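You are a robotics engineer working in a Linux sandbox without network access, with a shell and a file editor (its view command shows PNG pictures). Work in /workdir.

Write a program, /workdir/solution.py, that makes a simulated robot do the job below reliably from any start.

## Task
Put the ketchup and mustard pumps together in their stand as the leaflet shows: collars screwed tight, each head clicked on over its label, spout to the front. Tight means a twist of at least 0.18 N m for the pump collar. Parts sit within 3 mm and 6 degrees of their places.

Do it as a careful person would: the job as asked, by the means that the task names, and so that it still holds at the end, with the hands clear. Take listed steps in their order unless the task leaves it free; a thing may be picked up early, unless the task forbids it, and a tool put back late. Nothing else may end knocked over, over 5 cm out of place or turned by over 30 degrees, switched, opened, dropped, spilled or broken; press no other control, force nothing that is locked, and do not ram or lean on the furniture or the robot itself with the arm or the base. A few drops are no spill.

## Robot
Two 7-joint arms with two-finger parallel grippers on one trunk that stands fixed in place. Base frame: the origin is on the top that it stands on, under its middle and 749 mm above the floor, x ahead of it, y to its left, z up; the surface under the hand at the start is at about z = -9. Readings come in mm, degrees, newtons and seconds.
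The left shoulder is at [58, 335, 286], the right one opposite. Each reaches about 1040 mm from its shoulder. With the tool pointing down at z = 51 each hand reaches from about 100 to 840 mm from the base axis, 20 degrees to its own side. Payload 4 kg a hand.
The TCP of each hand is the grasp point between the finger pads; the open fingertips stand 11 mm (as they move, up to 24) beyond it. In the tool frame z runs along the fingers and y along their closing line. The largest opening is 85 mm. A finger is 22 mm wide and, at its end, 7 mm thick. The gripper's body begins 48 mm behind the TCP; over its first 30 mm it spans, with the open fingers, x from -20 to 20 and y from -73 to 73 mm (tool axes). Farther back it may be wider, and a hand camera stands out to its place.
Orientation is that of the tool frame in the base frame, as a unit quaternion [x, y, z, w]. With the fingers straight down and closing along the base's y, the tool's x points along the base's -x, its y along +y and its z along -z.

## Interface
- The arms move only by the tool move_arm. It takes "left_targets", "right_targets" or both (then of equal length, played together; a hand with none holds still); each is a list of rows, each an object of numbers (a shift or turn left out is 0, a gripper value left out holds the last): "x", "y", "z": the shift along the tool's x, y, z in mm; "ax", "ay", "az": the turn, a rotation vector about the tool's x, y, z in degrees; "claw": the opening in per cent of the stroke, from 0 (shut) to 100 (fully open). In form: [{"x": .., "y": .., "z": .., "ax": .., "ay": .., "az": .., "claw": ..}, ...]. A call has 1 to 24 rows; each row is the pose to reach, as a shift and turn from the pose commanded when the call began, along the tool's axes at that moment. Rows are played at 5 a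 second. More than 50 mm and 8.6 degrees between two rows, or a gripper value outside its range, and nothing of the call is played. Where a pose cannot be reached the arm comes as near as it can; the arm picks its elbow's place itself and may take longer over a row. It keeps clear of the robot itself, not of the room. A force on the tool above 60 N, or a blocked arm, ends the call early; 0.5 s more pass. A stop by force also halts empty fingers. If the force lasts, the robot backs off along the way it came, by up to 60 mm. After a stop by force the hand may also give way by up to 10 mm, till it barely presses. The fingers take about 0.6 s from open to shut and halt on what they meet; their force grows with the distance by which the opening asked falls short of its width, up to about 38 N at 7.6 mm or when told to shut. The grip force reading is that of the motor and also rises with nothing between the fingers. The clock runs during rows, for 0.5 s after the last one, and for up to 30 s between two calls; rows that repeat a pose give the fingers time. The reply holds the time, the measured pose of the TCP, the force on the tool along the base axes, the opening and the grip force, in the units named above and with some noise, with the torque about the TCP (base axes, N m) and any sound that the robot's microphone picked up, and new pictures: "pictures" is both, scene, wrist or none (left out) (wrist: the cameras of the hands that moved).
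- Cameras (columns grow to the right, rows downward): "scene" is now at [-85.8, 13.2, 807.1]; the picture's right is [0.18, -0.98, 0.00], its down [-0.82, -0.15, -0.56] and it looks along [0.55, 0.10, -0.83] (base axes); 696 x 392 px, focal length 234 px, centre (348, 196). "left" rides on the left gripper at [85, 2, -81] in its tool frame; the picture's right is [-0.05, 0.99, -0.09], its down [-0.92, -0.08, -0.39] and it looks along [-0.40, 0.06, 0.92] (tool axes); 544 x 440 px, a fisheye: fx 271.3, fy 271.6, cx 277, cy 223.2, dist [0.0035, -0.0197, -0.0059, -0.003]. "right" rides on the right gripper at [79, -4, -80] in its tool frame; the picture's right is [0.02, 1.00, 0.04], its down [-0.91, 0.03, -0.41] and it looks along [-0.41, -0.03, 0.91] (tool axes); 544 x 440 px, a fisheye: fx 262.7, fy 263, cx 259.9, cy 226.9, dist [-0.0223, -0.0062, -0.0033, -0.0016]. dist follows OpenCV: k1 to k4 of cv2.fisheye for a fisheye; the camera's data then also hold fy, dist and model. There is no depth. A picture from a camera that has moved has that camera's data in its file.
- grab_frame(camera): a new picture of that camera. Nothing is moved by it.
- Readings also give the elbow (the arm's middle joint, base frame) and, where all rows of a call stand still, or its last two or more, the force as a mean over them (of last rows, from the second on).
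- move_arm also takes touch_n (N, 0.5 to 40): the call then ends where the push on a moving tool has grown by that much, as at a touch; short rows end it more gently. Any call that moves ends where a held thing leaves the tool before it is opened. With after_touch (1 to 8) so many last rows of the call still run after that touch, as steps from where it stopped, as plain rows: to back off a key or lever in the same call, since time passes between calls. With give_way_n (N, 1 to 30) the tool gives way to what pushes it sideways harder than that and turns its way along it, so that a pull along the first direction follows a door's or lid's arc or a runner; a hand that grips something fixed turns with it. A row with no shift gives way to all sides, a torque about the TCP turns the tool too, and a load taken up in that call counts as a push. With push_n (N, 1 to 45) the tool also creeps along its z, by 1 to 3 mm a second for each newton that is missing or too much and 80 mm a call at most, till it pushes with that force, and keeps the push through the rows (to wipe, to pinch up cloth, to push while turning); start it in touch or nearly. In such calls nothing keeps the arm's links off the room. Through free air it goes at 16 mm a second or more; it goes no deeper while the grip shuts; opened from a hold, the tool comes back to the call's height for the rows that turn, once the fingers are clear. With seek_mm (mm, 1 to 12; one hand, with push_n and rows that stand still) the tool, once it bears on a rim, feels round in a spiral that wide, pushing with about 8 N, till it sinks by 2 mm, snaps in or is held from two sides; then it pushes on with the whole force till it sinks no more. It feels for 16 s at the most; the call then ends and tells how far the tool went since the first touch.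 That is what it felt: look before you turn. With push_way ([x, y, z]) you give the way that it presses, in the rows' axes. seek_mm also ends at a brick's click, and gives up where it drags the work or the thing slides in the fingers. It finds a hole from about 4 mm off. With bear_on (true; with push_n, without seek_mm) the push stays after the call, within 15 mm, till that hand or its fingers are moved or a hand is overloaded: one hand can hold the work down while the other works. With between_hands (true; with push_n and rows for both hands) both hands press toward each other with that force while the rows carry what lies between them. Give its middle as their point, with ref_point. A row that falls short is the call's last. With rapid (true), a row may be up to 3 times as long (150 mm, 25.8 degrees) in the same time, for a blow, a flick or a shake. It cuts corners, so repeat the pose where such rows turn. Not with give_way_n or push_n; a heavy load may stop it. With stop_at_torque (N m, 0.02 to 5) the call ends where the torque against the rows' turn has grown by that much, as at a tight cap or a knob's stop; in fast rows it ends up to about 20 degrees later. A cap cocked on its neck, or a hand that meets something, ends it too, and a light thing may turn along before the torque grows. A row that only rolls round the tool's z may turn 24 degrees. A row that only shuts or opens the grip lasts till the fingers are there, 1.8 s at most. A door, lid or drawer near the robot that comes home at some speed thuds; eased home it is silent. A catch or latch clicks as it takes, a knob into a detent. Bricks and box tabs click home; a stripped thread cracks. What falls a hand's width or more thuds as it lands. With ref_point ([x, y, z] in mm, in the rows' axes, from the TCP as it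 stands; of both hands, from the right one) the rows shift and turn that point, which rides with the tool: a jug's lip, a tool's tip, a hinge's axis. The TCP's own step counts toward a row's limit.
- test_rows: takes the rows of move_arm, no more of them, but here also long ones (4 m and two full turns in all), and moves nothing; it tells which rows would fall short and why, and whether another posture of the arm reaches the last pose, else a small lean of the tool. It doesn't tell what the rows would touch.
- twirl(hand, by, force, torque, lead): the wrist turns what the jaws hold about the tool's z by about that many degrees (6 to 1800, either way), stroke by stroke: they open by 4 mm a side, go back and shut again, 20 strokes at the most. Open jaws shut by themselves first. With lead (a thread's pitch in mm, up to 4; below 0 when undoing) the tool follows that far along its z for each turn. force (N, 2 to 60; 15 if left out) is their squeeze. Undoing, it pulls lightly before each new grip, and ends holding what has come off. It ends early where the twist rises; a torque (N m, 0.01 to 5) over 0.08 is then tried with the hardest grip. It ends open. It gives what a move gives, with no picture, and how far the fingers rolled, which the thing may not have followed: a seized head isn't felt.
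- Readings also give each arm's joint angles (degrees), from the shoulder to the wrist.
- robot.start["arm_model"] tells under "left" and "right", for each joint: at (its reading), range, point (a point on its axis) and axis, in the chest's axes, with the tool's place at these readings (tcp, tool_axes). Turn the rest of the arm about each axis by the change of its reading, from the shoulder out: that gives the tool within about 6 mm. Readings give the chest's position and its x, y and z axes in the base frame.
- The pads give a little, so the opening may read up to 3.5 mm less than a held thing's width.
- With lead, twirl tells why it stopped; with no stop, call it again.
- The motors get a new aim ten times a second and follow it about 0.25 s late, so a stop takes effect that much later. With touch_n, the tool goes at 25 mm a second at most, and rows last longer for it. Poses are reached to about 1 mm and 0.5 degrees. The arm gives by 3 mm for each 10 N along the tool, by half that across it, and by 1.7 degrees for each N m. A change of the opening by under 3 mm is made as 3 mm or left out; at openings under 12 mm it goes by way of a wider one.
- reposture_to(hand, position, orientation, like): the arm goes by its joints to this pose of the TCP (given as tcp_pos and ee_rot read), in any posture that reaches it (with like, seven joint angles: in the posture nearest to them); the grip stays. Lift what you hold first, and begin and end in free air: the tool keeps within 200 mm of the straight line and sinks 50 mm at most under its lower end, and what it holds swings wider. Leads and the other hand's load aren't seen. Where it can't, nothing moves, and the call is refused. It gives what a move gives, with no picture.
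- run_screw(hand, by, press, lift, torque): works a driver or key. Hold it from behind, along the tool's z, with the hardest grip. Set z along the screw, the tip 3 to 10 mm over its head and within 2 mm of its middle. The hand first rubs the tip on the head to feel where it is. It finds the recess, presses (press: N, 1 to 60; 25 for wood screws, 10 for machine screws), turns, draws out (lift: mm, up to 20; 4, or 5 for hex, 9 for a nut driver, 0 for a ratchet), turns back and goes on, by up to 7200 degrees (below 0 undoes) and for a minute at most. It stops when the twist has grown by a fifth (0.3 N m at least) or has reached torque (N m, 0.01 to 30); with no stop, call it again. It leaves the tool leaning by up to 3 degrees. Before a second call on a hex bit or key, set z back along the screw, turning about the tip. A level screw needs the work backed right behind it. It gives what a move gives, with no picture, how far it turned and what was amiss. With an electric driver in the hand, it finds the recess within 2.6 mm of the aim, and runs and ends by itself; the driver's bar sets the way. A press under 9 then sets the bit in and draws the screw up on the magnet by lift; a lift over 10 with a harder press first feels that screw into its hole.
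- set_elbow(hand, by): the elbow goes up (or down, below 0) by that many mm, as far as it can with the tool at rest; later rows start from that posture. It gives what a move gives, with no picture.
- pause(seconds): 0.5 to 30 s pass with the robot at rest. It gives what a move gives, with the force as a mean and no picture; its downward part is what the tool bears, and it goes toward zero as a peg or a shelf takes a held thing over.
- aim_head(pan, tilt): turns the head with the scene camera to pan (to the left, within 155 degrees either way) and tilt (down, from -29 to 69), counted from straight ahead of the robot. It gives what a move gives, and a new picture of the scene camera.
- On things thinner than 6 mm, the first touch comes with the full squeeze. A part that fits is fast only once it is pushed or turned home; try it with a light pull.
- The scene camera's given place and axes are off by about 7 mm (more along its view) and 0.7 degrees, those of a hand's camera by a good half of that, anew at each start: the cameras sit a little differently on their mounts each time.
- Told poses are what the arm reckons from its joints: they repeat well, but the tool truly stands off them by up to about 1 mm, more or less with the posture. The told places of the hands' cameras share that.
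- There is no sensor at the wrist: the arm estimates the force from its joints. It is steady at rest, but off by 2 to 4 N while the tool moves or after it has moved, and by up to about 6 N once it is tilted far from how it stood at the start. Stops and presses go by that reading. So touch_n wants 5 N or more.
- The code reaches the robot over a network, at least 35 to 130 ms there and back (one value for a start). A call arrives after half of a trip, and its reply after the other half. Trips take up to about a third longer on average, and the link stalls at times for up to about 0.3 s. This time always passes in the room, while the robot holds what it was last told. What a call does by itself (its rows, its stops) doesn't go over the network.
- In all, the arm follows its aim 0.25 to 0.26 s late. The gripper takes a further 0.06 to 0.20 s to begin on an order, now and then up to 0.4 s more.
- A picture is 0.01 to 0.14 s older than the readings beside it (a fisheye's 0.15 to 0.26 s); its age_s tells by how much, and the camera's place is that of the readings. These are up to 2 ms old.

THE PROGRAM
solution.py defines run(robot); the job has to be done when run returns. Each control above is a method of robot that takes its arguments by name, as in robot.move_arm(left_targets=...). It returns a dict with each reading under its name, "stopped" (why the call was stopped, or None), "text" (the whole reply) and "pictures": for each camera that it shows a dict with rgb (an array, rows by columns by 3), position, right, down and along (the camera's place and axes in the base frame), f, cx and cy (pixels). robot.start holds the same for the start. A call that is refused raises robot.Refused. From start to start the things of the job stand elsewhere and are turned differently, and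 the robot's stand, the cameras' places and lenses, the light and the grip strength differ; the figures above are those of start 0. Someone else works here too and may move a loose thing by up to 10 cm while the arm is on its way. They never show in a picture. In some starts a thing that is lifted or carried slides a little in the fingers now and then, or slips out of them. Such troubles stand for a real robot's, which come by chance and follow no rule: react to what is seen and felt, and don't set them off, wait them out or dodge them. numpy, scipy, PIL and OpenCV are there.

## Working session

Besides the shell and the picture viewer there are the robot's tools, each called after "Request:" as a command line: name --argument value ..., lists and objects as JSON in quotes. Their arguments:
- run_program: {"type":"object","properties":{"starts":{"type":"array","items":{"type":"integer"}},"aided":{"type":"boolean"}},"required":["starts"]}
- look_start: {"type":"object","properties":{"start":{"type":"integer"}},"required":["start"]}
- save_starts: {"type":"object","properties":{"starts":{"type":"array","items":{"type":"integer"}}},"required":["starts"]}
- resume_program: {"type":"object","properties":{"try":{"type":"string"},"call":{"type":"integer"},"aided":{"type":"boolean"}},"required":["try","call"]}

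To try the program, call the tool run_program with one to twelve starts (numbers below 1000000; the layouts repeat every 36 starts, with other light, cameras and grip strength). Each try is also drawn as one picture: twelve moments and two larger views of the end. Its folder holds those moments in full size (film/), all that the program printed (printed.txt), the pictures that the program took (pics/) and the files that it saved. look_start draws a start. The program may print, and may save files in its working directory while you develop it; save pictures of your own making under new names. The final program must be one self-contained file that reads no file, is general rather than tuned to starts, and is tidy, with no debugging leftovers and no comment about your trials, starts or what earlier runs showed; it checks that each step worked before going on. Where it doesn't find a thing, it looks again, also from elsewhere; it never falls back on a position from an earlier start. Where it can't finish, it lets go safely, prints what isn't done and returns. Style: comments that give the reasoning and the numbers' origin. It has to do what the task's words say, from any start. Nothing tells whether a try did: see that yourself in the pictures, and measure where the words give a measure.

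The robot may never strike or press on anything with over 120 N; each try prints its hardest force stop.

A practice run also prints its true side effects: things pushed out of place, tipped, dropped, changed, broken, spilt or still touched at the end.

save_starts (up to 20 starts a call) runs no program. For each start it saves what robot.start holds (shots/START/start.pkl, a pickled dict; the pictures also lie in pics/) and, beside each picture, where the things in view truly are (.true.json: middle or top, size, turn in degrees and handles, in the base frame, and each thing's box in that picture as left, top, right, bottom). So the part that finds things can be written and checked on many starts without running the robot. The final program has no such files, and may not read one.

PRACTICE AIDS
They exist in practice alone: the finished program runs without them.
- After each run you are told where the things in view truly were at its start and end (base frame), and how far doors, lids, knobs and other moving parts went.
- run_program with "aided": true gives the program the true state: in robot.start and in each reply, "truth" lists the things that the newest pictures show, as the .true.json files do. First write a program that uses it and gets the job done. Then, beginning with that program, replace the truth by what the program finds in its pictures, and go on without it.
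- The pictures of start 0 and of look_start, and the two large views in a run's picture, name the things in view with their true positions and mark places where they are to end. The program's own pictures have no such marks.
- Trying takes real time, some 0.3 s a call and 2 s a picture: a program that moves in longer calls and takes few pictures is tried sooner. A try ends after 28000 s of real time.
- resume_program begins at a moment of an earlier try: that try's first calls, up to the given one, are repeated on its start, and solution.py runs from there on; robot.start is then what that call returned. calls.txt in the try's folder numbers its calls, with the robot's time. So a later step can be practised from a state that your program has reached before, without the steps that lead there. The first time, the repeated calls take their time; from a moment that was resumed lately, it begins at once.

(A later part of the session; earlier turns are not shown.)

```bash
cd /workdir && cat src/70_job.py
```

```text
# ---------------------------------------------------------------- the job

SAFE_HEIGHT = 315   # TCP height at which an empty hand clears all on the table; the leaflet is tallest, 270

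# Where each hand looks from: azimuth (outward) and distance of the wrist from the shoulder, roll, lean. Every
# spot in reach is in several views, and the mixed rolls and leans lay open how the camera sits on the hand.
SURVEY = [(28, 470, 70, 8), (38, 540, 15, 0), (20, 600, 0, -5), (-2, 610, -10, -15), (-20, 610, 25, -12),
          (-38, 610, 0, -10), (-42, 470, -70, 8), (-52, 340, -90, 0), (-42, 290, -15, 0), (-12, 300, 0, 0),
          (5, 440, -85, 0), (-12, 560, 0, 15), (-18, 420, 85, 0)]

# Where to try next, along and across the hand, when a part meets a rim. The camera judges "along" less well.
PROBES = [(0, 0), (0, 0), (1.6, 0), (-1.6, 0), (0, 1.6), (0, -1.6), (3.2, 0), (-3.2, 0)]


class Job:
    def __init__(self, robot):
        self.robot, self.scene = robot, Scene()
        left, right = self.arms = Arm(robot, "left"), Arm(robot, "right")
        self.planners = {left: Planner(self.scene, left, right), right: Planner(self.scene, right, left)}
        self.arm = left         # the arm at work; the other one rests
        self.held = None        # the part in its hand, in the tool's frame
        self.failed = []        # grips that went wrong
        self.vacant = []        # flat places from which parts were taken

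    @property
    def planner(self):
        return self.planners[self.arm]

    # Getting about

    def rest(self, arm):
        goal = arm.polar(arm.sign * REST_AZIMUTH, 420, 330, hand_down(0))
        if norm(arm.tool.pos - goal.pos) > 20 or arm.tool.angle_to(goal) > 20:
            self.rise(arm)
            arm.follow(arm.arc(arm.tool, goal))

    @staticmethod
    def rise(arm):
        if arm.tool.pos[2] < SAFE_HEIGHT - 5:
            arm.plumb(arm.tool.at_height(SAFE_HEIGHT), 40)
        arm.unwind()

    def work_with(self, arm):
        if arm is not self.arm:
            self.rest(self.arm)
            self.arm = arm
        elif arm.twisted:
            self.rise(arm)

    def travel(self, goal, opening=None):
        """Take the hand to a pose over the things; an empty one gets its opening on the way."""
        legs = self.planner.way(self.arm.tool, goal, opening or self.arm.opening, self.held)
        if legs is None:
            raise Trouble(f"there is no clear way for the {self.arm.side} arm")
        for number, leg in enumerate(legs):
            if number == 1 or norm(leg[-1].pos - leg[0].pos) > 3:
                self.arm.follow(leg, 32 if self.held else 42, opening if number == 1 else None)

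    # Looking

    def survey(self, shift):
        views = []
        for arm in self.arms:
            self.work_with(arm)
            self.rise(arm)
            for azimuth, radius, roll, lean in SURVEY:
                wrist = arm.polar(arm.sign * (azimuth + shift), radius, 0, hand_down(arm.sign * roll, lean))
                arm.follow(arm.arc(arm.tool, (wrist @ Pose(arm.hand * UP)).at_height(SAFE_HEIGHT)), opening=STROKE)
                views.append(arm.look())
        return views

    def get_to_know_the_table(self):
        scene, views = self.scene, []
        for shift in (0, 8):
            views += self.survey(shift)
            matches = matched_rays(views)
            errors = calibrate(views, *matches)
            for arm in self.arms:
                own = [view for view in views if view.side == arm.side]
                arm.camera_error, arm.white = errors[arm.side], white_of(own)
                for view in own:
                    arm.corrected(view)
            if scene.stand or scene.find_stand(views):
                scene.find_leaflet(crossings(views, *matches))
                scene.find_parts(views)
                if not any(map(scene.missing, PARTS)):
                    break
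        if not scene.stand:
            raise Trouble("the stand with its labels is nowhere to be seen")
        scene.find_sockets(views)

    def look_round(self, spot):
        """Four views round a spot, to find out where the things near it are now."""
        arm = min(self.arms, key=lambda arm: norm((spot - arm.shoulder)[:2]) - 150 * (arm is self.arm))
        self.work_with(arm)
        self.rise(arm)
        out, views = (spot - arm.shoulder)[:2], []
        radius, azimuth = np.clip(norm(out), 400, 620), arm.sign * np.clip(arm.sign * heading(out), -42, 35)
        for farther, aside in ((-100, -90), (-100, 90), (50, 110), (50, -110)):
            pose = arm.polar(azimuth + np.degrees(aside / radius), radius + farther, SAFE_HEIGHT, hand_down(0))
            arm.follow(arm.arc(arm.tool, pose), opening=STROKE)
            views.append(arm.look())
        self.scene.take_stock(views)

    def measure(self, thing, views, shift, angle):
        """Where a thing is by these views, starting from where it was."""
        in_hand = [self.held.at(self.arm.tool @ self.held.pose)] if self.held else []
        angle = np.multiply(angle, (1, 1, thing.kind.symmetry > 0))
        fitted, support = fit(thing, views, self.scene.things(thing) + in_hand, shift, angle)
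        compare(f"measure {support:.2f} moved {fitted.middle - thing.middle}", fitted)  # DEBUG
        if support < STILL_THERE:
            raise Trouble(f"the {thing.kind.name} is not where it should be")
        return fitted.pose

    def check_neighbours(self, part, views):
        """Someone may have moved what stood round the part, maybe into the hand's way."""
        for other in self.scene.loose:
            if other is not part and norm(other.middle - part.middle) < 190:
                support = self.scene.support(other, views)
                note("neighbour", other.kind.name, support and round(support, 2)) if support and support < .7 else None  # DEBUG
                if support is not None and support < GONE:
                    raise Trouble(f"a {other.kind.name} beside the {part.kind.name} has moved")

    def check_hold(self, view, grip):
        """Sees how the part lies in the fingers. A slide is believed only if it fits clearly better than none."""
        if abs(self.arm.opening - grip.width) > 4.5:
            raise Trouble(f"the {self.held.kind.name} has slipped")
        part, pads = self.held.at(view.tool @ self.held.pose), view.tool @ Pose(15 * UP)
        turning = part.kind.symmetry > 0
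        fast = fit(part, [view], [], (0.6, 1, 0.6), (0.3, 0.6, 0.7 * turning), frame=pads)
        slid = fit(part, [view], [], (3, 1, 5), (0.7, 6, 3 * turning), frame=pads)
        part, support = slid if slid[1] > fast[1] + 0.12 else fast
        compare(f"held {fast[1]:.2f}/{slid[1]:.2f} foot moved {view.tool.inner(part.pose.pos) - self.held.pose.pos}", part)  # DEBUG
        self.held = part.at(view.tool.inverse() @ part.pose)

    def measure_seat(self, kind, bay, view):
        """Where a part belongs, going by what it sits on. Measured with the camera that also measures the
        held part, so that the errors of that camera and its arm drop out."""
        scene, pump = self.scene, {part.kind: part for part in self.scene.pumps[bay]}
        scene.move_stand(self.measure(scene.stand, [view], (1.2, 1.2, 0), (0, 0, 0.7)))
        seat = self.planner.seat(kind, bay)
        if kind is JAR:
            return seat
        base = pump[STEP_OF[kind].base]
        base.pose = self.measure(base, [view], (0.8, 0.8, 0), (0, 0, 0.5))
        return Pose(base.pose.pos, about_z(wrap(base.pose.yaw - seat.yaw, 180) * (kind is LID)) @ seat.rot).at_height(seat.pos[2])

    # Handling one part

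    def take(self, part, grip):
        arm, depth, views = self.arm, STEP_OF[part.kind].depth, []

        def over(rise):
            return (part.pose @ grip.tool).shifted(rise * UP)

        self.travel(over(max(depth + 100, self.scene.floor + 175 - over(0).pos[2])), grip.opening)
        for rise in (depth + 16, depth + 6):
            views.append(arm.look())
            part.pose = self.measure(part, views, (2, 2, 0.5), (0, 0.7 * (part.kind in HEADS), 2))
            self.measure(part, views[-1:], (1, 1, 0), (0, 0, 1))
            self.check_neighbours(part, views[-1:])
            arm.plumb(over(rise))
        self.failed.append((arm, over(0)))
        if arm.feel(over(0), 4) and arm.feel(over(0), 1.5) and arm.tool.pos[2] > over(2.5).pos[2]:
            raise Trouble(f"the fingers met something on their way to the {part.kind.name}")
        # The fingers centre the part between them; along and across the pads it stays where it stood.
        stray = arm.tool.inner(over(0).pos) * (1, 0, 1)
        arm.set_opening(0)
        if not max(grip.width - 4.5, 0.5) < arm.opening < grip.width + 4.5:
            arm.set_opening(grip.opening)
            raise Trouble(f"the fingers missed the {part.kind.name}")
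        self.failed.pop()
        self.scene.loose.remove(part)
        self.held = part.at(grip.tool.inverse().shifted(stray))
        if part.kind in (JAR, LID):
            self.vacant.append(part.pose)
        arm.plumb(arm.tool.shifted(32 * UP), 12)    # gently out of a socket or off a peg

    def bring(self, part, grip, bay):
        """Carries the held part over its seat; gives the turn with which it is to go in."""
        for _, yaw, over in self.planner.settings(part, grip, bay):
            if self.planner.way(self.arm.tool, over, grip.width, self.held):
                self.travel(over)
                return Pose(rot=about_z(yaw))
        raise Trouble(f"there is no clear way for the {part.kind.name} to the stand")

    def set_in(self, part, grip, bay):
        """Lowers the held part into its seat, and tries beside it if it meets a rim. Gives the seat."""
        arm, kind = self.arm, part.kind
        turned = self.bring(part, grip, bay)

        def aim(probe):
            view = arm.look()
            self.check_hold(view, grip)
            return (self.measure_seat(kind, bay, view) @ turned).shifted(about_z(arm.tool.yaw) @ (*probe, 0))

        def over(rise):
            return seat.shifted(rise * UP) @ self.held.pose.inverse()

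        seat = aim((0, 0))
        for probe in PROBES:
            entry, let_go = self.planner.heights(part, self.held.pose.inverse(), grip)
            arm.plumb(over(entry + 12))
            seat = aim(probe)
            entry, let_go = self.planner.heights(part, self.held.pose.inverse(), grip)
            arm.plumb(over(entry + 5))
            # Short rows where it may meet something: a stop comes a good row late, at 3 N for each mm.
            slow = STEP_OF[kind].slack + 3
            for rise, step in ((entry - 5, 1.5), (slow, 5), (-5, 1.5)):
                rise = max(rise, let_go) if let_go else rise
                if rise < arm.tool.pos[2] - over(0).pos[2] - 1:
                    # The force reading wanders by some newtons, so a touch counts when it comes twice.
                    if arm.feel(over(rise), step) and arm.feel(over(rise), 1.5):
                        break
            short = arm.tool.pos[2] - over(let_go).pos[2]
            note("set in", kind.name, probe, "short %.1f let_go %.1f" % (short, let_go))  # DEBUG
            if short < STEP_OF[kind].slack:
                return seat
            arm.plumb(arm.tool.at_height(over(entry + 12).pos[2]))
        raise Trouble(f"the {kind.name} stops {short:.0f} mm over its seat")

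    def click_on(self, seat):
        """Pushes the held head down till it snaps on; over about 32 N it would slide between the pads."""
        arm = self.arm
        for force in (22, 32):
            reply = arm.play([arm.tool] * 8, push_n=force, push_way=(-UP @ arm.tool.rot).tolist())
            note("click", force, reply.get("heard"), (arm.tool @ self.held.pose).pos - seat.pos)  # DEBUG
            if reply.get("heard"):
                return

    def let_go(self, grip):
        """Opens the hand and lifts it off. Gives two views of what it held."""
        arm, views = self.arm, []
        arm.set_opening(grip.opening)
        self.held, start = None, arm.tool
        for rise in (50, 110):
            arm.plumb(start.shifted(rise * UP))
            views.append(arm.look())
        return views

    def build_in(self, plan):
        _, planner, part, grip, bay = plan
        note("PLAN", part.kind.name, planner.arm.side, bay.name, "cost %.1f lean %d width %.0f open %.0f" % (plan.cost, grip.lean, grip.width, grip.opening))  # DEBUG
        self.work_with(planner.arm)
        self.take(part, grip)
        seat = self.set_in(part, grip, bay)
        if part.kind in HEADS:
            self.click_on(seat)
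        views = self.let_go(grip)
        part.pose = seat
        if part.kind is not SPRING:
            pose = self.measure(part, views, (1.2, 1.2, 2.5), (0, 0, 2))
            part.pose = pose.at_height(seat.pos[2])
        self.scene.pumps[bay].append(part)
        if part.kind is COLLAR:
            self.screw_tight(part)

    def screw_tight(self, collar):
        arm = self.arm
        grip = Grip(collar, (0, 0), collar.scale * 45, 0, 0, 5)
        tool = Pose(collar.pose.pos, about_z(heading(collar.pose.pos - arm.shoulder))) @ grip.tool
        self.travel(tool.shifted(70 * UP), grip.opening)
        arm.plumb(tool.shifted(22 * UP))
        arm.feel(tool, 4)
        for _ in range(4):
            reply = arm.twirl(by=720, force=20, torque=0.3, lead=2)
            if reply["stopped"]:
                break
        views = self.let_go(grip)
        collar.pose = collar.pose.shifted(-6 * collar.scale * UP)
        self.measure(collar, views, (1.2, 1.2, 2.5), (0, 0, 0))

    # The whole

    def choose(self, step, bays):
        """The next move of a step. With two bays open, the parts are shared out so that both moves are easy."""
        parts, plans = [part for part in self.scene.loose if part.kind in step.kinds], {}
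        for part, bay in itertools.product(parts, bays):
            if part.kind is bay or part.kind not in HEADS:
                for arm in sorted(self.arms, key=lambda arm: norm(arm.shoulder - part.middle)):
                    limit = plans[part, bay].cost - 0.3 if (part, bay) in plans else 40
                    if plan := self.planners[arm].best_plan(part, bay, self.failed, limit):
                        plans[part, bay] = plan

        def cost_in_all(plan):
            rest = [other.cost for other in plans.values() if other.part is not plan.part and other.bay is not plan.bay]
            return 1.1 * plan.cost + min(rest, default=50) + 0.4 * (plan.planner.arm is not self.arm)

        return min(plans.values(), key=cost_in_all, default=None)

    def do(self):
        for arm in self.arms:
            self.rest(arm)
        self.get_to_know_the_table()
        for number, step in enumerate(STEPS):
            while bays := [bay for bay, parts in self.scene.pumps.items() if len(parts) == number]:
                self.build_in(self.choose(step, bays))
        self.rest(self.arm)


def run(robot):
    Job(robot).do()
```

```bash
cd /workdir && cat src/60_plan.py
```

```text
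# ---------------------------------------------------------------- planning grips and ways

class Step:
    """One step of the leaflet. Heights are those over the table, measured on a built pump.

    home: where the part's foot ends; entry: where its foot can first meet what is built already;
    ledge: what the fingertips have to stay above; width, depth: how thick the part is where it is
    gripped, and how far below its top the fingertips go.
    """

    def __init__(self, kinds, base, home, slack, entry, ledge, width, depth):
        self.kinds, self.base, self.home, self.slack = kinds, base, home, slack
        self.entry, self.ledge, self.width, self.depth = entry, ledge, width, depth


STEPS = [Step([JAR], STAND, 6, 9, 59, 59, 57, 28),
         Step([LID], JAR, 98, 3, 104, 107, 36, 13.5),
         Step([BARREL], LID, 15, 4, 123.5, 123.5, 33, 13),
         Step([SPRING], BARREL, 20, 4, 135, 135, 18, 14),
         Step([PLUNGER], BARREL, 79, 6, 135, 135, 12, 30),
         Step([COLLAR], PLUNGER, 119, 3, 175, 107, 45, 17),
         Step(HEADS, PLUNGER, 160, 10, 175, 139, 35, 18)]
STEP_OF = {kind: step for step in STEPS for kind in step.kinds}

# The robot's own parts that stand on the table, with some room round them.
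MAST = Thing(Kind("mast", [tube(124, -20, 900)]), Pose(), 1)
ARM_FOOT = Kind("arm's foot", [tube(104, -20, 345)])
RESTING_ARM = Kind("resting arm", [Prism(Outline(460, 116, 55, at=(175, 0)), 280, 900),
                                   Prism(Outline(220, 180, 80, at=(430, 0)), 300, 900)])
REST_AZIMUTH = 42


class Grip:
    """A way to hold a part: the tool's pose in the part's frame, the width between the pads, and the opening to come with."""

    def __init__(self, part, spot, width, yaw, lean, gap):
        self.width, self.lean, self.opening = width, lean, width + 2 * gap
        # A leaning pad reaches deepest with a corner, 11 mm off its middle. Its middle line crosses the part's
        # axis a little behind the tip, so that it still bears on a good length.
        depth, angle = part.scale * STEP_OF[part.kind].depth, np.radians(abs(lean))
        behind = min(depth / 2, 8)
        crossing = part.scale * np.array([*spot, part.kind.height]) - (depth - behind * np.cos(angle) - 11 * np.sin(angle)) * UP
        self.tool = Pose(crossing, hand_down(yaw, lean)) @ Pose((behind - finger_reach(width)) * UP)


def grips(part, lean):
    """The ways to take a part with a given lean, each with a cost for being awkward."""
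    width = part.scale * STEP_OF[part.kind].width
    if part.kind is JAR:    # across its width, else by a wall
        holds = [((x, 0), width, yaw, abs(x) / 20) for x in (0, -22, 22) for yaw in (0, 180)]
        holds += [((0, y), 3, yaw, 4) for y in (-27, 27) for yaw in (0, 180)]
        holds += [((x, 0), 3, yaw, 5) for x in (-57.5, 57.5) for yaw in (90, 270)]
    elif part.kind in HEADS:    # the spout has to pass between the fingers, best toward the camera
        holds = [((0, 0), width, yaw + off, abs(off) / 30 + yaw / 360) for yaw in (0, 180) for off in (0, -14, 14, -27, 27, -39, 39)]
    else:
        holds = [((0, 0), width, yaw, 0) for yaw in range(0, 360, 15)]
    return [(cost + (gap < 7), Grip(part, spot, width, yaw, lean, gap)) for spot, width, yaw, cost in holds
            for gap in (7, 4.5)]


@functools.lru_cache(None)
def hand_cloud(opening):
    """The hand's surface, thinned to one point in each 5 mm cell; the outermost, which lie lowest, are kept."""
    points = np.vstack(hand_pieces(opening))
    points = points[np.argsort(-abs(points[:, :2]).sum(1) - points[:, 2])]
    return points[np.unique(np.rint(points / 5), axis=0, return_index=True)[1]]


def clearance(points, obstacles, enough):
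    """The least distance between points and obstacles, as far as it is under enough."""
    low, high = points.min(0), points.max(0)
    for thing in obstacles:
        middle, extent = thing.middle, thing.extent + max(enough, 0)
        if norm(np.clip(middle, low, high) - middle) < extent:
            near = points[((points - middle) ** 2).sum(1) < extent ** 2]
            enough = thing.distance(near).min(initial=enough)
    return enough


def squeeze_cost(room):
    """Nothing for 9 mm of room or more; under 1.5 mm, which is how well things are measured, it won't do."""
    return max(9 - room, 0) ** 2 / 7 if room > 1.5 else np.inf


class Planner:
    """Chooses grips and ways for one arm."""

    def __init__(self, scene, arm, other):
        self.scene, self.arm = scene, arm
        foot = Pose(other.shoulder, about_z(other.sign * REST_AZIMUTH)).at_height(0)
        self.robot_parts = [MAST, Thing(ARM_FOOT, foot, 1), Thing(RESTING_ARM, foot, 1)]
        self.own_foot = Thing(ARM_FOOT, Pose(arm.shoulder).at_height(0), 1)

    def room(self, pose, opening, held=None, but=None, enough=9):
        """How far the hand, what it holds (given in the tool's frame) and the arm's links stay off everything."""
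        obstacles = self.scene.things(but) + self.robot_parts
        cloud = hand_cloud(round(opening))
        if held:
            cloud = np.vstack([cloud, held.outer(held.kind.skin)])
        # The links are 46 mm in radius, and the elbow may stray from where it is reckoned.
        return min(clearance(pose.outer(cloud), obstacles + [self.own_foot], enough),
                   clearance(self.arm.links(pose), obstacles, enough + 56) - 56)

    def strain(self, pose):
        """A cost for working at a pose: a wrist rolled far, or a wrist or elbow so straight that small moves spin it."""
        if not self.arm.reaches([pose, pose.shifted(20 * UP)]):
            return np.inf
        twist, bend, roll = abs(self.arm.posture(pose)[4:])
        stretch = norm(self.arm.wrist(pose))
        return roll / 150 + (max(roll, twist, 125) - 125) / 8 + max(20 - bend, 0) / 5 + max(stretch - 715, 0) / 7

    def way(self, start, end, opening, held=None):
        """Up, across and down: three paths, the middle one clear of all by 25 mm and above any loose part."""
        hang = 25 if not held else max(25, end.pos[2] - end.outer(held.outer(held.kind.skin))[:, 2].min())
        for z in np.arange(max(start.pos[2], end.pos[2], self.scene.floor + 145 + hang), 480, 30):
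            corners = [start, start.at_height(z), end.at_height(z), end]
            up, across, down = legs = [self.arm.arc(a, b) for a, b in zip(corners, corners[1:])]
            if self.arm.reaches(across + down) and all(self.room(pose, opening, held, enough=26) > 25 for pose in across):
                return legs
        return None

    def seat(self, kind, bay):
        """Where a part belongs, if all were true to the drawing."""
        stand = self.scene.stand
        return Pose(stand.outer(lifted(self.scene.bays[bay].at, STEP_OF[kind].home)), stand.pose.rot)

    def heights(self, part, tool, grip):
        """How far above its seat a held part enters, and how far above it the fingers have to let go."""
        step = STEP_OF[part.kind]
        lowest = tool.outer(hand_cloud(round(grip.width)))[:, 2].min()
        return part.scale * (step.entry - step.home), max(part.scale * (step.ledge - step.home) + 2 - lowest, 0)

    def settings(self, part, grip, bay):
        """The ways to set a gripped part in, the best first: cost, its turn in the seat, and the tool's pose over it."""
        entry, let_go = self.heights(part, grip.tool, grip)
        found = []
        for yaw in range(0, 360, part.kind.symmetry or 30):
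            tool = self.seat(part.kind, bay) @ Pose(rot=about_z(yaw)) @ grip.tool
            cost = max(self.strain(tool.shifted(rise * UP)) for rise in (let_go, entry))
            if cost < np.inf:
                cost += squeeze_cost(self.room(tool.shifted((let_go + 7) * UP), grip.opening))
                found.append((cost, yaw, tool.shifted((entry + OVERLOOK) * UP)))
        return sorted((setting for setting in found if setting[0] < np.inf), key=lambda setting: setting[0])

    def best_plan(self, part, bay, failed, limit):
        """The cheapest plan to bring a part to a bay, if one costs less than limit. failed: tool poses to shun."""
        best = None
        for lean in (0, -8, 8, -16, 16, -24, 24, -32, 32, -40, 40):
            rated = []
            for cost, grip in grips(part, lean) if abs(lean) / 8 < limit else []:
                tool = part.pose @ grip.tool
                shunned = sum(arm is self.arm and norm(tool.pos - pose.pos) < 25 and tool.angle_to(pose) < 25
                              for arm, pose in failed)
                rated.append((cost + abs(lean) / 8 + self.strain(tool) + 6 * shunned, grip, tool))
            for cost, grip, tool in sorted(rated, key=lambda entry: entry[0]):
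                if cost >= limit:
                    break
                cost += squeeze_cost(self.room(tool, grip.opening, but=part))
                if cost >= limit or part.distance(tool.outer(hand_cloud(round(grip.opening)))).min() < 1:
                    continue
                held, lifted_tool = part.at(grip.tool.inverse()), tool.shifted((part.kind.height + 40) * UP)
                for more, _, over in self.settings(part, grip, bay)[:3]:
                    if cost + more < limit and self.way(lifted_tool, over, grip.width, held):
                        limit = cost + more
                        best = Plan(limit, self, part, grip, bay)
        return best


Plan = collections.namedtuple("Plan", "cost planner part grip bay")
OVERLOOK = 60   # mm over a goal from which the camera sees it past the fingers and what they hold
```

```bash
cd /workdir && cat src/00_head.py src/05_hand.py src/10_view.py src/50_arm.py
```

```text
"""Assemble the ketchup and mustard pumps in their stand.

Units are mm, degrees and newtons; places are in the base frame unless a name says otherwise.
"""
import collections
import functools
import itertools

import cv2
import numpy as np
from scipy import ndimage
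from scipy.spatial.transform import Rotation

UP = np.array([0.0, 0.0, 1.0])


class Trouble(Exception):
    """A step did not work out; the message says what was seen or felt."""


# ---------------------------------------------------------------- frames

def turn(vector):
    """Rotation matrix of a rotation vector in degrees."""
    return cv2.Rodrigues(np.radians(np.asarray(vector, float)))[0]


def turn_vector(rot):
    return Rotation.from_matrix(rot).as_rotvec(degrees=True)


def about_z(angle):
    return turn([0, 0, angle])


def about_y(angle):
    return turn([0, angle, 0])


def heading(vector):
    return np.degrees(np.arctan2(vector[1], vector[0]))


def wrap(angle, period=360):
    return (angle + period / 2) % period - period / 2


def norm(vectors):
    return np.linalg.norm(vectors, axis=-1)


def unit(vectors):
    return vectors / (norm(vectors)[..., None] + 1e-12)


class Pose:
    """A rigid frame: where its origin is and how its axes (the columns of rot) point."""

    def __init__(self, pos=(0, 0, 0), rot=None):
        self.pos = np.array(pos, float)
        self.rot = np.eye(3) if rot is None else rot

    def __matmul__(self, other):
        return Pose(self.outer(other.pos), self.rot @ other.rot)

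    def inverse(self):
        return Pose(-self.pos @ self.rot, self.rot.T)

    def outer(self, points):
        """Points given in this frame, seen from the frame that it lies in."""
        return np.asarray(points) @ self.rot.T + self.pos

    def inner(self, points):
        return (np.asarray(points) - self.pos) @ self.rot

    def shifted(self, shift):
        return Pose(self.pos + shift, self.rot)

    def at_height(self, z):
        return Pose([self.pos[0], self.pos[1], z], self.rot)

    def toward(self, other, share):
        """The pose that lies so much of the way to another."""
        return Pose(self.pos + share * (other.pos - self.pos), self.rot @ turn(share * turn_vector(self.rot.T @ other.rot)))

    def angle_to(self, other):
        return np.degrees(np.arccos(np.clip(((self.rot * other.rot).sum() - 1) / 2, -1, 1)))

    @property
    def yaw(self):
        return heading(self.rot[:, 0])

    @property
    def tilt(self):
        return np.degrees(np.arccos(np.clip(self.rot[2, 2], -1, 1)))


def hand_down(yaw, lean=0.0):
    """Tool axes with the fingers down and the camera's side (tool x) toward yaw.

    A lean turns the tool about its closing line, so the pads stay upright; above 0 it takes the
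    wrist toward the camera's side.
    """
    return about_z(yaw) @ about_y(lean) @ np.diag([1.0, -1.0, -1.0])
# ---------------------------------------------------------------- the hand's shape

STROKE = 85.0
PIECES_IN_SIGHT = 9     # the fingers and the palm; the other pieces lie behind the hand's own camera


def finger_reach(opening):
    """How far the fingertips stand beyond the TCP: 11 mm open, 24 shut, swinging on 57 mm links."""
    return np.sqrt(57.15 ** 2 - (opening / 2 - 5.6) ** 2) - 32.6


def along_outline(corners, step):
    """Points at most `step` apart round a closed outline, its corners among them."""
    corners = np.asarray(corners, float)
    return np.vstack([np.linspace(a, b, int(norm(b - a) / step) + 1, endpoint=False)
                      for a, b in zip(corners, np.roll(corners, -1, 0))])


@functools.lru_cache(None)
def hand_pieces(opening):
    """The hand as convex pieces, each a cloud of surface points in the tool frame.

    The sizes are those of the robot's description, the rest as one hand's camera sees the other.
    """
    pad, tip = opening / 2, finger_reach(opening)

    def prism(outline, x_from, x_to, step):
        rim = along_outline(outline, step)
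        return np.array([(x, y, z) for x in np.linspace(x_from, x_to, int((x_to - x_from) / step) + 2) for y, z in rim])

    finger = [
        prism([(pad, tip), (pad + 7, tip), (pad + 13, tip - 5), (pad + 15, tip - 38), (pad, tip - 38)], -11, 11, 4),
        prism([(pad + 2, tip - 38), (pad + 15, tip - 35), (pad + 33, tip - 47), (pad + 33, tip - 57),
               (pad + 2, tip - 52)], -14, 14, 6),
        prism([(pad + 1, tip - 40), (pad + 14, tip - 40), (pad + 14, tip - 50), (20, -82), (6, -76)], -20, 20, 6),
        prism([(pad + 20, tip - 50), (pad + 33, tip - 50), (74, tip - 92), (58, tip - 98)], -14, 14, 6),
    ]
    body = [prism([(-22, -62), (22, -62), (44, -80), (44, -140), (-44, -140), (-44, -80)], -38, 38, 8),
            prism([(-22, -74), (22, -74), (22, -130), (-22, -130)], -60, 104, 8),     # the camera on its bracket
            prism([(-46, -130), (46, -130), (46, -190), (-46, -190)], -42, 82, 16)]    # the wrist
    return finger + [piece * [1, -1, 1] for piece in finger] + body
# ---------------------------------------------------------------- pictures

LENS_ANGLE = 1.0    # rad; the fisheye pictures are black from a little beyond this on


class View:
    """A picture of a hand's fisheye camera, with the pose and the opening of that hand."""

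    def __init__(self, side, picture, tool, opening):
        self.side, self.tool, self.opening = side, tool, opening
        self.rgb = np.ascontiguousarray(picture["rgb"], np.uint8)
        axes = np.array([picture["right"], picture["down"], picture["along"]], float).T
        self.told = Pose(picture["position"], Rotation.from_matrix(axes).as_matrix())
        self.camera, self.white = self.told, None
        self.focal = np.array([picture["f"], picture["fy"]], float)
        # The told centre counts from the picture's corner, OpenCV from the first pixel's middle.
        self.centre = np.array([picture["cx"], picture["cy"]], float) - 0.5
        self.dist = np.array(picture["dist"], float)

    def _stretch(self, angle):
        k, a2 = self.dist, angle * angle
        return 1 + a2 * (k[0] + a2 * (k[1] + a2 * (k[2] + a2 * k[3])))

    def pixels(self, points):
        """Where base-frame points show. The lens ends near 1.2 rad; the cap keeps its model sane."""
        local = self.camera.inner(points)
        radius = np.hypot(local[..., 0], local[..., 1]) + 1e-9
        angle = np.minimum(np.arctan2(radius, local[..., 2]), 1.35)
        return self.centre + self.focal * local[..., :2] * (angle * self._stretch(angle) / radius)[..., None]

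    def rays(self, pixels):
        """Unit lines of sight through pixels, in the camera's axes."""
        flat = (pixels - self.centre) / self.focal
        angle = radius = norm(flat)
        for _ in range(8):
            angle = np.minimum(radius / self._stretch(angle), 1.35)
        return np.concatenate([unit(flat) * np.sin(angle)[..., None], np.cos(angle)[..., None]], -1)

    def colours(self, pixels):
        """Colours at a two-dimensional array of pixel places; a well lit white thing gives about 1."""
        return cv2.remap(self.rgb, pixels.astype(np.float32), None, cv2.INTER_CUBIC) / self.white

    def free_distance(self):
        """For each pixel, how far it is from the hand, the lens's circle and the picture's border."""
        rows, columns = np.indices(self.rgb.shape[:2])
        radius = norm((np.stack([columns, rows], -1) - self.centre) / self.focal)
        mask = (radius < LENS_ANGLE * self._stretch(LENS_ANGLE)).astype(np.uint8)
        mask[[0, -1]] = mask[:, [0, -1]] = 0
        for piece in hand_pieces(round(self.opening))[:PIECES_IN_SIGHT]:
            cv2.fillConvexPoly(mask, cv2.convexHull(np.rint(self.pixels(self.tool.outer(piece))).astype(np.int32)), 0)
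        return cv2.distanceTransform(mask, cv2.DIST_L2, 3)

    def shows(self, pixels, margin=3):
        """Whether the room shows at these pixel places."""
        columns, rows = np.moveaxis(np.clip(np.rint(pixels).astype(int), 0, np.array(self.rgb.shape[1::-1]) - 1), -1, 0)
        return self.free_distance[rows, columns] > margin


def ramp(value, none, full):
    return np.clip((value - none) / (full - none), 0, 1)


class Tone:
    """A family of colours: a hue (red over green, green over blue), its play, and a range of brightness."""

    def __init__(self, hue, play, darkest, brightest):
        self.hue, self.play, self.darkest, self.brightest = hue, play, darkest, brightest

    def __call__(self, colours):
        """How well colours belong to the family, from 0 to 1."""
        red, green, blue = np.moveaxis(colours, -1, 0)
        level = np.maximum(np.maximum(red, green), blue)
        off = ((red - green) / (level + 0.1) - self.hue[0]) ** 2 + ((green - blue) / (level + 0.1) - self.hue[1]) ** 2
        return (np.exp(-off / (2 * self.play ** 2))
                * ramp(level, self.darkest - 0.2, self.darkest) * ramp(level, self.brightest + 0.2, self.brightest))


WHITE = Tone((0, 0), 0.1, 0.75, 9)
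STEEL = Tone((0.02, 0.02), 0.1, 0.5, 9)
COILS = Tone((0.03, 0.06), 0.12, 0.5, 9)    # steel with the table showing through
DARK = Tone((0, 0), 0.12, 0, 0.5)
BLACK = Tone((0, 0), 0.2, 0, 0.18)
TEAL = Tone((-0.26, -0.07), 0.13, 0.2, 9)
YELLOW = Tone((0.15, 0.62), 0.2, 0.5, 9)
RED = Tone((0.62, 0.03), 0.2, 0.4, 9)
# ---------------------------------------------------------------- arms

SPAN = (256, 729)   # shoulder to wrist: the elbow's stops allow 243 to 735
JOINT_LIMITS = np.array([170, 120, 170, 145, 165, 112, 165])    # the told ranges, less a reserve


class Arm:
    """One arm with its hand and camera: its latest readings and its ways of moving."""

    def __init__(self, robot, side):
        self.robot, self.side = robot, side
        self.sign = 1 if side == "left" else -1
        model = robot.start["arm_model"][side]
        joints = np.array(model["point"])
        self.shoulder = joints[1] + robot.start["chest position"]
        self.upper, self.fore = norm(joints[3] - joints[1]), norm(joints[5] - joints[3])
        self.hand = norm(model["tcp"] - joints[5])
        self.camera_error, self.white = Pose(), None
        self._read(robot.start)

    def _read(self, reply):
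        side = self.side
        self.tool = Pose(reply[side + "_tcp_pos"], Rotation.from_quat(reply[side + "_ee_rot"]).as_matrix())
        self.opening = reply[side + "_width"]
        self.joints = np.array(reply[side + "_joint angles"])
        return reply

    # Reckoning

    def wrist(self, pose):
        """The wrist's middle, seen from the shoulder."""
        return pose.pos - self.hand * pose.rot[:, 2] - self.shoulder

    def posture(self, pose):
        """The joint angles for a pose within the span, with the elbow straight above the line to the wrist."""
        wrist, a, b = self.wrist(pose), self.upper, self.fore
        span = np.clip(norm(wrist), a - b + 1, a + b - 1)
        elbow = 180 - np.degrees(np.arccos((a * a + b * b - span * span) / (2 * a * b)))
        lift = np.degrees(np.arccos(unit(wrist)[2]) - np.arccos((a * a + span * span - b * b) / (2 * a * span)))
        rest = (about_z(heading(wrist)) @ about_y(lift + elbow)).T @ pose.rot
        twist, roll = heading(rest[:, 2]), heading([rest[2, 0], -rest[2, 1]])
        bend = np.degrees(np.arccos(np.clip(rest[2, 2], -1, 1)))
        return np.array([-self.sign * heading(wrist), lift, 0, elbow, self.sign * twist, bend, self.sign * roll])

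    def links(self, pose):
        """Points along the middle of the arm, from behind the hand to near the shoulder."""
        wrist = self.wrist(pose)
        elbow = about_z(heading(wrist)) @ about_y(self.posture(pose)[1]) @ UP * self.upper
        return self.shoulder + spread_along([wrist + 130 * pose.rot[:, 2], wrist, elbow, elbow / 3], 30)[0]

    def reaches(self, path):
        """Whether all poses of a path are in reach, with no joint at its stop or flipping over between two."""
        if not all(SPAN[0] <= norm(self.wrist(pose)) <= SPAN[1] for pose in path):
            return False
        postures = np.array([self.posture(pose) for pose in path])
        return (abs(postures) < JOINT_LIMITS).all() and (abs(np.diff(postures, axis=0)) < 60).all()

    def eased(self, pose):
        """The pose, tipped about the TCP just enough (20 degrees at most) to bring it into reach. For free air."""
        for _ in range(20):
            wrist = self.wrist(pose)
            excess = norm(wrist) - np.clip(norm(wrist), *SPAN)
            if not excess:
                break
            pose = Pose(pose.pos, turn(np.sign(excess) * unit(np.cross(wrist, UP))) @ pose.rot)
        return pose

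    def polar(self, azimuth, radius, z, rot):
        """A pose counted round the shoulder; rot is for an azimuth of 0."""
        return Pose(self.shoulder * [1, 1, 0], about_z(azimuth)) @ Pose([radius, 0, z], rot)

    def arc(self, start, end):
        """A path that swings round the shoulder, so that it neither folds the arm up nor winds the wrist past its stop."""
        ends = []
        for pose in (start, end):
            out = (pose.pos - self.shoulder)[:2]
            ends.append([heading(out), norm(out), pose.pos[2], wrap(pose.yaw - heading(out)),
                         *turn_vector(hand_down(pose.yaw).T @ pose.rot)])
        count = 2 + int(max(norm(end.pos - start.pos) / 35, abs(ends[1][3] - ends[0][3]) / 15))
        return [self.eased(self.polar(azimuth, radius, z, hand_down(roll) @ turn(tip)))
                for azimuth, radius, z, roll, *tip in np.linspace(*ends, count)]

    # Moving

    def _rows(self, poses, opening=None):
        """The rows count from the measured pose, not the commanded one, which takes out any sag."""
        rows = []
        for pose in poses:
            step = self.tool.inverse() @ pose
            row = dict(zip(("x", "y", "z", "ax", "ay", "az"), np.r_[step.pos, turn_vector(step.rot)].round(3).tolist()))
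            rows.append(row if opening is None else {**row, "claw": float(np.clip(100 * opening / STROKE, 0, 100))})
        return {self.side + "_targets": rows}

    def play(self, poses, opening=None, **options):
        return self._read(self.robot.move_arm(**self._rows(poses, opening), **options))

    def follow(self, path, step=42, opening=None):
        """Go along a path through free air, at most step mm a row, starting and stopping softly."""
        path = [self.tool, *path]
        run = np.cumsum([0] + [max(norm(b.pos - a.pos) / step, a.angle_to(b) / 7.8, 1e-6) for a, b in zip(path, path[1:])])
        calls = int(np.ceil(run[-1] / 22))
        count = int(np.ceil(run[-1] / calls)) + 2
        speed = np.minimum(np.minimum(np.arange(1, count + 1), np.arange(count, 0, -1)), 3)
        for call in range(calls):
            marks = np.interp((call + np.cumsum(speed) / speed.sum()) * run[-1] / calls, run, np.arange(len(path))) - 1e-9
            poses = [path[int(mark)].toward(path[int(mark) + 1], mark % 1) for mark in marks]
            if "fall short" in self.robot.test_rows(**self._rows(poses))["text"]:
                raise Trouble(f"the {self.side} arm can't go that way")
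            reply = self.play(poses, opening)
            if reply["stopped"] or norm(self.tool.pos - poses[-1].pos) > 15:
                raise Trouble(f"the {self.side} arm did not get through: {reply['stopped'] or 'it fell short'}")

    def plumb(self, goal, step=30):
        """Go up or down to a pose, on the upright line through it."""
        heights = np.linspace(self.tool.pos[2], goal.pos[2], 2 + int(abs(goal.pos[2] - self.tool.pos[2]) / 20))
        self.follow([self.eased(goal.at_height(z)) for z in heights], step)

    def feel(self, goal, step, force=8):
        """Go straight to a pose, step mm a row, unless something is touched first. Tells whether it was."""
        start = self.tool
        count = int(max(norm(goal.pos - start.pos) / step, start.angle_to(goal) / 4)) + 1
        for shares in np.array_split(np.arange(1, count + 1) / count, (count + 23) // 24):
            if self.play([start.toward(goal, share) for share in shares], touch_n=force)["stopped"]:
                return True
        return False

    def twirl(self, **options):
        return self._read(self.robot.twirl(hand=self.side, **options))

    def set_opening(self, opening):
        self.play([self.tool] * 2, opening)

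    @property
    def twisted(self):
        """Rows near the arm's own foot turn its first and third joint against each other, and the elbow sinks aside."""
        return abs(self.joints[2]) > 45

    def unwind(self):
        """Back to the elbow-up posture. For free air."""
        if self.twisted:
            self._read(self.robot.reposture_to(
                hand=self.side, position=self.tool.pos.tolist(), like=self.posture(self.tool).tolist(),
                orientation=Rotation.from_matrix(self.tool.rot).as_quat().tolist()))

    def look(self):
        """A picture at rest: the row that stands still outlasts the picture's age."""
        picture = self.play([self.tool], pictures="wrist")["pictures"][self.side]
        return self.corrected(View(self.side, picture, self.tool, self.opening))

    def corrected(self, view):
        view.camera, view.white = view.told @ self.camera_error, self.white
        return view
```

```bash
cd /workdir && cat src/20_shapes.py src/25_things.py src/30_fit.py
```

```text
# ---------------------------------------------------------------- shapes

EDGE_STEP = 3.0     # mm between the points that stand for an edge: about three pixels


class Outline:
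    """A rectangle with round corners, in plan; given one size only, a circle."""

    def __init__(self, length, width=None, corner=0.3, at=(0, 0)):
        self.radius = length / 2 if width is None else corner
        self.half = np.array([length, width or length]) / 2
        self.at = np.array(at, float)
        angles = np.radians(np.arange(2.5, 360, 5))
        outward = np.stack([np.cos(angles), np.sin(angles)], -1)
        self.corners = self.at + np.sign(outward) * (self.half - self.radius) + self.radius * outward
        loop = np.vstack([self.corners, self.corners[:1]])
        self.points, self.tangents = spread_along(loop, min(EDGE_STEP, length / 6))

    def distance(self, points):
        """Distance in plan, below 0 inside."""
        beyond = abs(points[..., :2] - self.at) - self.half + self.radius
        x, y = beyond[..., 0], beyond[..., 1]
        return np.hypot(np.maximum(x, 0), np.maximum(y, 0)) + np.minimum(np.maximum(x, y), 0) - self.radius


def spread_along(line, step):
    """Evenly spread points on a line of straight pieces, and the line's direction at each."""
    run = np.r_[0, np.cumsum(norm(np.diff(line, axis=0)))]
    count = max(round(run[-1] / step), 1)
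    places = (np.arange(count) + 0.5) * run[-1] / count
    behind, ahead = (np.stack([np.interp(places + d, run, axis) for axis in np.transpose(line)], -1) for d in (-.2, .2))
    return (behind + ahead) / 2, unit(ahead - behind)


def lifted(plan, z):
    return np.concatenate([plan, np.broadcast_to(z, plan.shape[:-1])[..., None]], -1)


class Prism:
    """An outline drawn up from one height to another, with holes in its top."""

    def __init__(self, outline, bottom, top, *holes):
        self.outline, self.bottom, self.top, self.holes = outline, bottom, top, holes
        self.rims = np.vstack([lifted(outline.points, z) for z in (bottom, top)])

    def distance(self, points):
        plan = np.max([self.outline.distance(points)] + [-hole.distance(points) for hole in self.holes], 0)
        rise = np.maximum(points[..., 2] - self.top, self.bottom - points[..., 2])
        return np.hypot(np.maximum(plan, 0), np.maximum(rise, 0)) + np.minimum(np.maximum(plan, rise), 0)

    def edges(self, eye):
        """The rims and the two flanks seen from eye, each as points, directions, and the way into the material."""
        found = []
        for outline, sense in [(self.outline, 1)] + [(hole, -1) for hole in self.holes]:
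            tangents = lifted(outline.tangents, 0)
            found.append((lifted(outline.points, self.top), tangents, sense * np.cross(UP, tangents)))
        found.append((lifted(self.outline.points, self.bottom), found[0][1], UP))
        if self.outline.distance(eye) > 0:
            middle, sight = self.outline.at - eye[:2], self.outline.corners - eye[:2]
            aside = np.arctan2(sight @ [-middle[1], middle[0]], sight @ middle)
            for foot in self.outline.corners[[aside.argmin(), aside.argmax()]]:
                points, tangents = spread_along([[*foot, self.bottom], [*foot, self.top]], EDGE_STEP)
                found.append((points, tangents, lifted(unit(self.outline.at - foot), 0)))
        return found

    def hides(self, eye, points):
        """Which points lie behind the prism: a sight is tried at its two levels and where it is nearest."""
        sight = eye - points + 1e-9
        levels = (np.array([[self.bottom + 0.3], [self.top - 0.3]]) - points[:, 2]) / sight[:, 2]
        enter, leave = np.clip(np.sort(levels, 0), 0, 1)
        nearest = ((self.outline.at - points[:, :2]) * sight[:, :2]).sum(1) / (sight[:, :2] ** 2).sum(1)
        shares = np.stack([enter, leave, np.clip(nearest, enter, leave), np.minimum(enter + 0.02, leave)])
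        return (leave > enter) & (self.outline.distance(points + shares[..., None] * sight).min(0) < -0.3)


class Wire:
    """A round rod bent along a line; what shows of it are its two flanks."""

    def __init__(self, line, thickness):
        self.points, self.tangents = spread_along(line, EDGE_STEP)
        self.radius = thickness / 2

    def edges(self, eye):
        aside = unit(np.cross(self.tangents, eye - self.points))
        return [(self.points + sense * self.radius * aside, self.tangents, -sense * aside) for sense in (1, -1)]
# ---------------------------------------------------------------- the things of the job

class Kind:
    """A sort of thing. Its frame has the origin under its axis and x along its length, to the front.

    distinct: the share of its edges that pictures usually show; mirroring steel shows fewest.
    cuts: the heights at which its cross-section is looked for.
    symmetry: the turn after which it looks the same, 0 for a round thing.
    bulk: prisms that take up room but are not drawn.
    """

    def __init__(self, name, prisms, tone=None, distinct=1, cuts=(), symmetry=0, wires=(), bulk=()):
        self.name, self.prisms, self.tone, self.distinct = name, prisms, tone, distinct
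        self.cuts, self.symmetry = cuts, symmetry
        self.drawn, self.solids = [*prisms, *wires], [*prisms, *bulk]
        self.height = max(prism.top for prism in prisms)
        self.skin = np.vstack([solid.rims for solid in self.solids])
        self.radius = norm(self.skin[:, :2]).max()


def tube(width, bottom, top, *bore):
    return Prism(Outline(width), bottom, top, *map(Outline, bore))


def pump_head(name, tone):
    return Kind(name, [tube(23.5, 0, 12), tube(35, 12, 25.5), tube(31, 25.5, 27.5)], tone, 0.45, [20], 360,
                wires=[Wire([(18, 0, 18), (76, 0, 18), (88, 0, 6)], 9.5)],
                bulk=[Prism(Outline(78, 10, 4, at=(54, 0)), 3, 23)])


# Sizes as the hand cameras measure them. One factor for all of them is measured at the stand and the jars.
BAYS = [Outline(120, 59.2, 2, at=(0, side * 49.2)) for side in (1, -1)]
STAND = Kind("stand", [Prism(Outline(141.5, 195), 0, 57), Prism(Outline(137, 190.5), 57, 59, *BAYS)],
             STEEL, 0.6, [58], 180)
JAR = Kind("jar", [Prism(Outline(118, 57, 5), 2.4, 98, Outline(112, 51, 2))], WHITE, 0.6, [97], 180)
LID = Kind("lid", [Prism(Outline(119.8, 58.8), 6.2, 9.2), tube(36.2, 9.8, 25.7, 27.8)], DARK, 0.55, [8, 25], 180,
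           bulk=[Prism(Outline(110, 49), 0, 6)])
BARREL = Kind("barrel", [tube(25.5, 1, 108), tube(33, 108, 120, 21.8)], STEEL, 0.4, [119])
SPRING = Kind("spring", [tube(17.3, 0.5, 58.5)], COILS, 0.4, [25, 40, 55])
PLUNGER = Kind("plunger", [tube(19.8, 1, 11.8), tube(12, 11.8, 85), tube(9.3, 85, 95.7)], WHITE, 0.5, [35, 55, 75, 94])
COLLAR = Kind("collar", [tube(45, 1, 25.8, 12.5)], DARK, 0.55, [25])
MUSTARD_HEAD, KETCHUP_HEAD = HEADS = pump_head("mustard head", YELLOW), pump_head("ketchup head", RED)
SOCKETS = {part: Kind("tray socket", [tube(bore + 6, 0, height, bore)], TEAL, 0.55, [height - 0.5])
           for part, bore, height in ((BARREL, 28, 24.5), (PLUNGER, 22.5, 14), (SPRING, 20.5, 14))}

# How many there are of each part, the most striking first: what is found no longer misleads the search for the rest.
PARTS = {JAR: 2, LID: 2, COLLAR: 2, BARREL: 2, MUSTARD_HEAD: 1, KETCHUP_HEAD: 1, PLUNGER: 2, SPRING: 2}


class Thing:
    """One thing of a kind, where it is and how large."""

    def __init__(self, kind, pose, scale):
        self.kind, self.pose, self.scale = kind, pose, scale

    def at(self, pose):
        return Thing(self.kind, pose, self.scale)

    def outer(self, points):
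        return self.pose.outer(self.scale * np.asarray(points))

    def inner(self, points):
        return self.pose.inner(points) / self.scale

    @property
    def middle(self):
        return self.outer(UP * self.kind.height / 2)

    @property
    def extent(self):
        return self.scale * np.hypot(self.kind.radius, self.kind.height / 2)

    def distance(self, points):
        local = self.inner(points)
        return self.scale * np.min([solid.distance(local) for solid in self.kind.solids], 0)

    def hides(self, eye, points):
        return np.any([prism.hides(self.inner(eye), self.inner(points)) for prism in self.kind.prisms], 0)

    def edges(self, eye, others):
        """Points on the edges that show from eye, their directions and the way into the material."""
        found = [np.stack(np.broadcast_arrays(*edge)) for shape in self.kind.drawn for edge in shape.edges(self.inner(eye))]
        points, tangents, inward = np.concatenate(found, 1)
        points, sight = self.outer(points), unit(self.middle - eye)
        shown = ~self.hides(eye, points)
        for other in others:
            if norm(np.cross(other.middle - eye, sight)) < self.extent + other.extent:
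                shown &= ~other.hides(eye, points)
        self.group = np.concatenate([[k] * e.shape[1] for k, e in enumerate(found)])[shown]  # DEBUG
        return points[shown], tangents[shown] @ self.pose.rot.T, inward[shown] @ self.pose.rot.T
# ---------------------------------------------------------------- laying a shape onto pictures

class EdgeSearch:
    """What the pictures show across a thing's edges.

    For each edge point: peaks says how much like an edge of this thing the picture is at each of
    the steps (pixels outward), and slopes by how many pixels the point moves outward when the
    thing shifts (3), turns (3) and grows (1, per cent) in the given frame.
    """

    def __init__(self, thing, views, others, frame, reach):
        self.steps = np.arange(-reach, reach + 0.1, 0.5)
        found = [self._search(thing, view, others, frame) for view in views]
        self.slopes, self.weights, self.peaks, self.places = (np.concatenate(column) for column in zip(*found))

    def _search(self, thing, view, others, frame):
        points, tangents, inward = thing.edges(view.camera.pos, others)
        shown = view.shows(view.pixels(points), 2)
        points, tangents, inward = points[shown], tangents[shown], inward[shown]
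        self.group = np.r_[getattr(self, "group", []), thing.group[shown]]  # DEBUG
        if not len(points):
            return np.zeros((0, 7)), np.zeros(0), *np.zeros((2, 0, len(self.steps)))
        pixels = view.pixels(points)
        lens = (view.pixels(points[:, None] + 0.1 * np.eye(3)) - pixels[:, None]) / 0.1
        along = np.einsum("ni,nij->nj", tangents, lens)
        across = unit(along)[:, ::-1] * [1, -1]
        across *= np.where(np.einsum("ni,nij,nj->n", inward, lens, across) > 0, -1, 1)[:, None]
        pull, lever = np.einsum("nij,nj->ni", lens, across) @ frame.rot, frame.inner(points)
        slopes = np.c_[pull, np.radians(np.cross(lever, pull)), (pull * (lever - frame.inner(thing.pose.pos))).sum(1) / 100]
        # An edge seen end on, or from far, gives fewer independent pixels than it has points.
        weights = np.minimum(norm(along) * EDGE_STEP / 3, 1.5)

        line = pixels[:, None] + self.steps[:, None] * across[:, None]
        before, middle, after = (view.colours(line + side * unit(along)[:, None]) for side in (-1, 0, 1))
        colours = ndimage.gaussian_filter1d((before + middle + after) / 3, 1.0, axis=1)
        rise = norm(np.gradient(colours, 0.5, axis=1))
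        lengthwise = ndimage.gaussian_filter1d(norm(after - before) / 2, 1.0, axis=1)
        # Contrast counts against the brightness there, so that black on dark teal has its say.
        contrast = np.maximum(rise - lengthwise, 0) / (colours.max(-1) + 0.3)
        inside = np.roll(thing.kind.tone(colours), 3, axis=1)
        lower, upper = np.roll(rise, 1, axis=1), np.roll(rise, -1, axis=1)
        is_peak = (rise > lower) & (rise >= upper) & view.shows(line, 2) & (abs(self.steps) < self.steps[-1] - 1)
        peaks = is_peak * contrast / (contrast + 0.04) * (0.4 + 0.6 * inside)
        places = self.steps + 0.25 * is_peak * (upper - lower) / np.maximum(2 * rise - lower - upper, 1e-9)
        return slopes, weights, peaks, places

    def likeness(self, play):
        """peaks, each widened by play pixels."""
        offsets = np.arange(-int(2 * play), int(2 * play) + 1) / 2
        return ndimage.grey_dilation(self.peaks, structure=-(offsets[None] / play) ** 2, mode="constant")

    def best_change(self, spread):
        """The change that most edges speak for: random tries within the spread, drawn ever closer round the best."""
        dice = np.random.default_rng(0)
        tries = dice.normal(size=(1200, 7)) * np.linspace(0, 1.6, 1200)[:, None] ** 0.5
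        for play, scatter in ((4, 0.3), (3, 0.15), (2, 0.07), (1.5, 0)):
            columns = np.clip(np.rint(2 * (self.slopes @ (tries * spread).T - self.steps[0])), 0, len(self.steps) - 1)
            votes = self.weights @ np.take_along_axis(self.likeness(play), columns.astype(int), 1)
            best = tries[np.argsort((tries[:, spread > 0] ** 2).sum(1) / 2 - votes)[:20]]
            tries = np.repeat(best, 20, 0) + scatter * dice.normal(size=(400, 7))
        return best[0] * spread

    def nearest_peaks(self, change):
        misses = self.places - (self.slopes @ change)[:, None]
        worth = self.peaks * np.exp(-(misses / 1.3) ** 2)
        chosen = np.arange(len(worth)), worth.argmax(1)
        return misses[chosen], worth[chosen]

    def refine(self, change, spread, so_far):
        """Least squares on the nearest peaks. A point counts as good to a pixel only, as neighbours err alike."""
        slopes, held = self.slopes * spread, np.where(spread > 0, spread, 1)
        for _ in range(4):
            misses, worth = self.nearest_peaks(change)
            weighted = slopes.T * self.weights * worth
            change = change + spread * np.linalg.solve(weighted @ slopes + np.eye(7),
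                                                       weighted @ misses - (so_far + change) / held)
        return change

    def support(self, change):
        """The share of the expected edges that the pictures show."""
        return self.weights @ self.nearest_peaks(change)[1] / (self.weights.sum() + 5)


def fit(thing, views, others, shift, angle=(0, 0, 0), size=0, frame=None):
    """The thing moved to where its edges lie best on the pictures, and its support there (about 1 if it is real).

    shift, angle and size (per cent) say how far it may be off, as one standard deviation, in the
    given frame or else about its own foot.
    """
    frame = frame or Pose(thing.pose.pos, about_z(thing.pose.yaw))
    spread, so_far = np.array([*shift, *angle, size], float), np.zeros(7)
    for reach in (24, 5, 5):
        search = EdgeSearch(thing, views, others, frame, reach)
        change = search.refine(search.best_change(spread) if reach > 5 else np.zeros(7), spread, so_far)
        move = frame @ Pose(change[:3], turn(change[3:6])) @ frame.inverse()
        thing = Thing(thing.kind, move @ thing.pose, thing.scale * (1 + change[6] / 100))
        frame, so_far = frame.shifted(frame.rot @ change[:3]), so_far + change
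    return thing, search.support(change) / thing.kind.distinct
```

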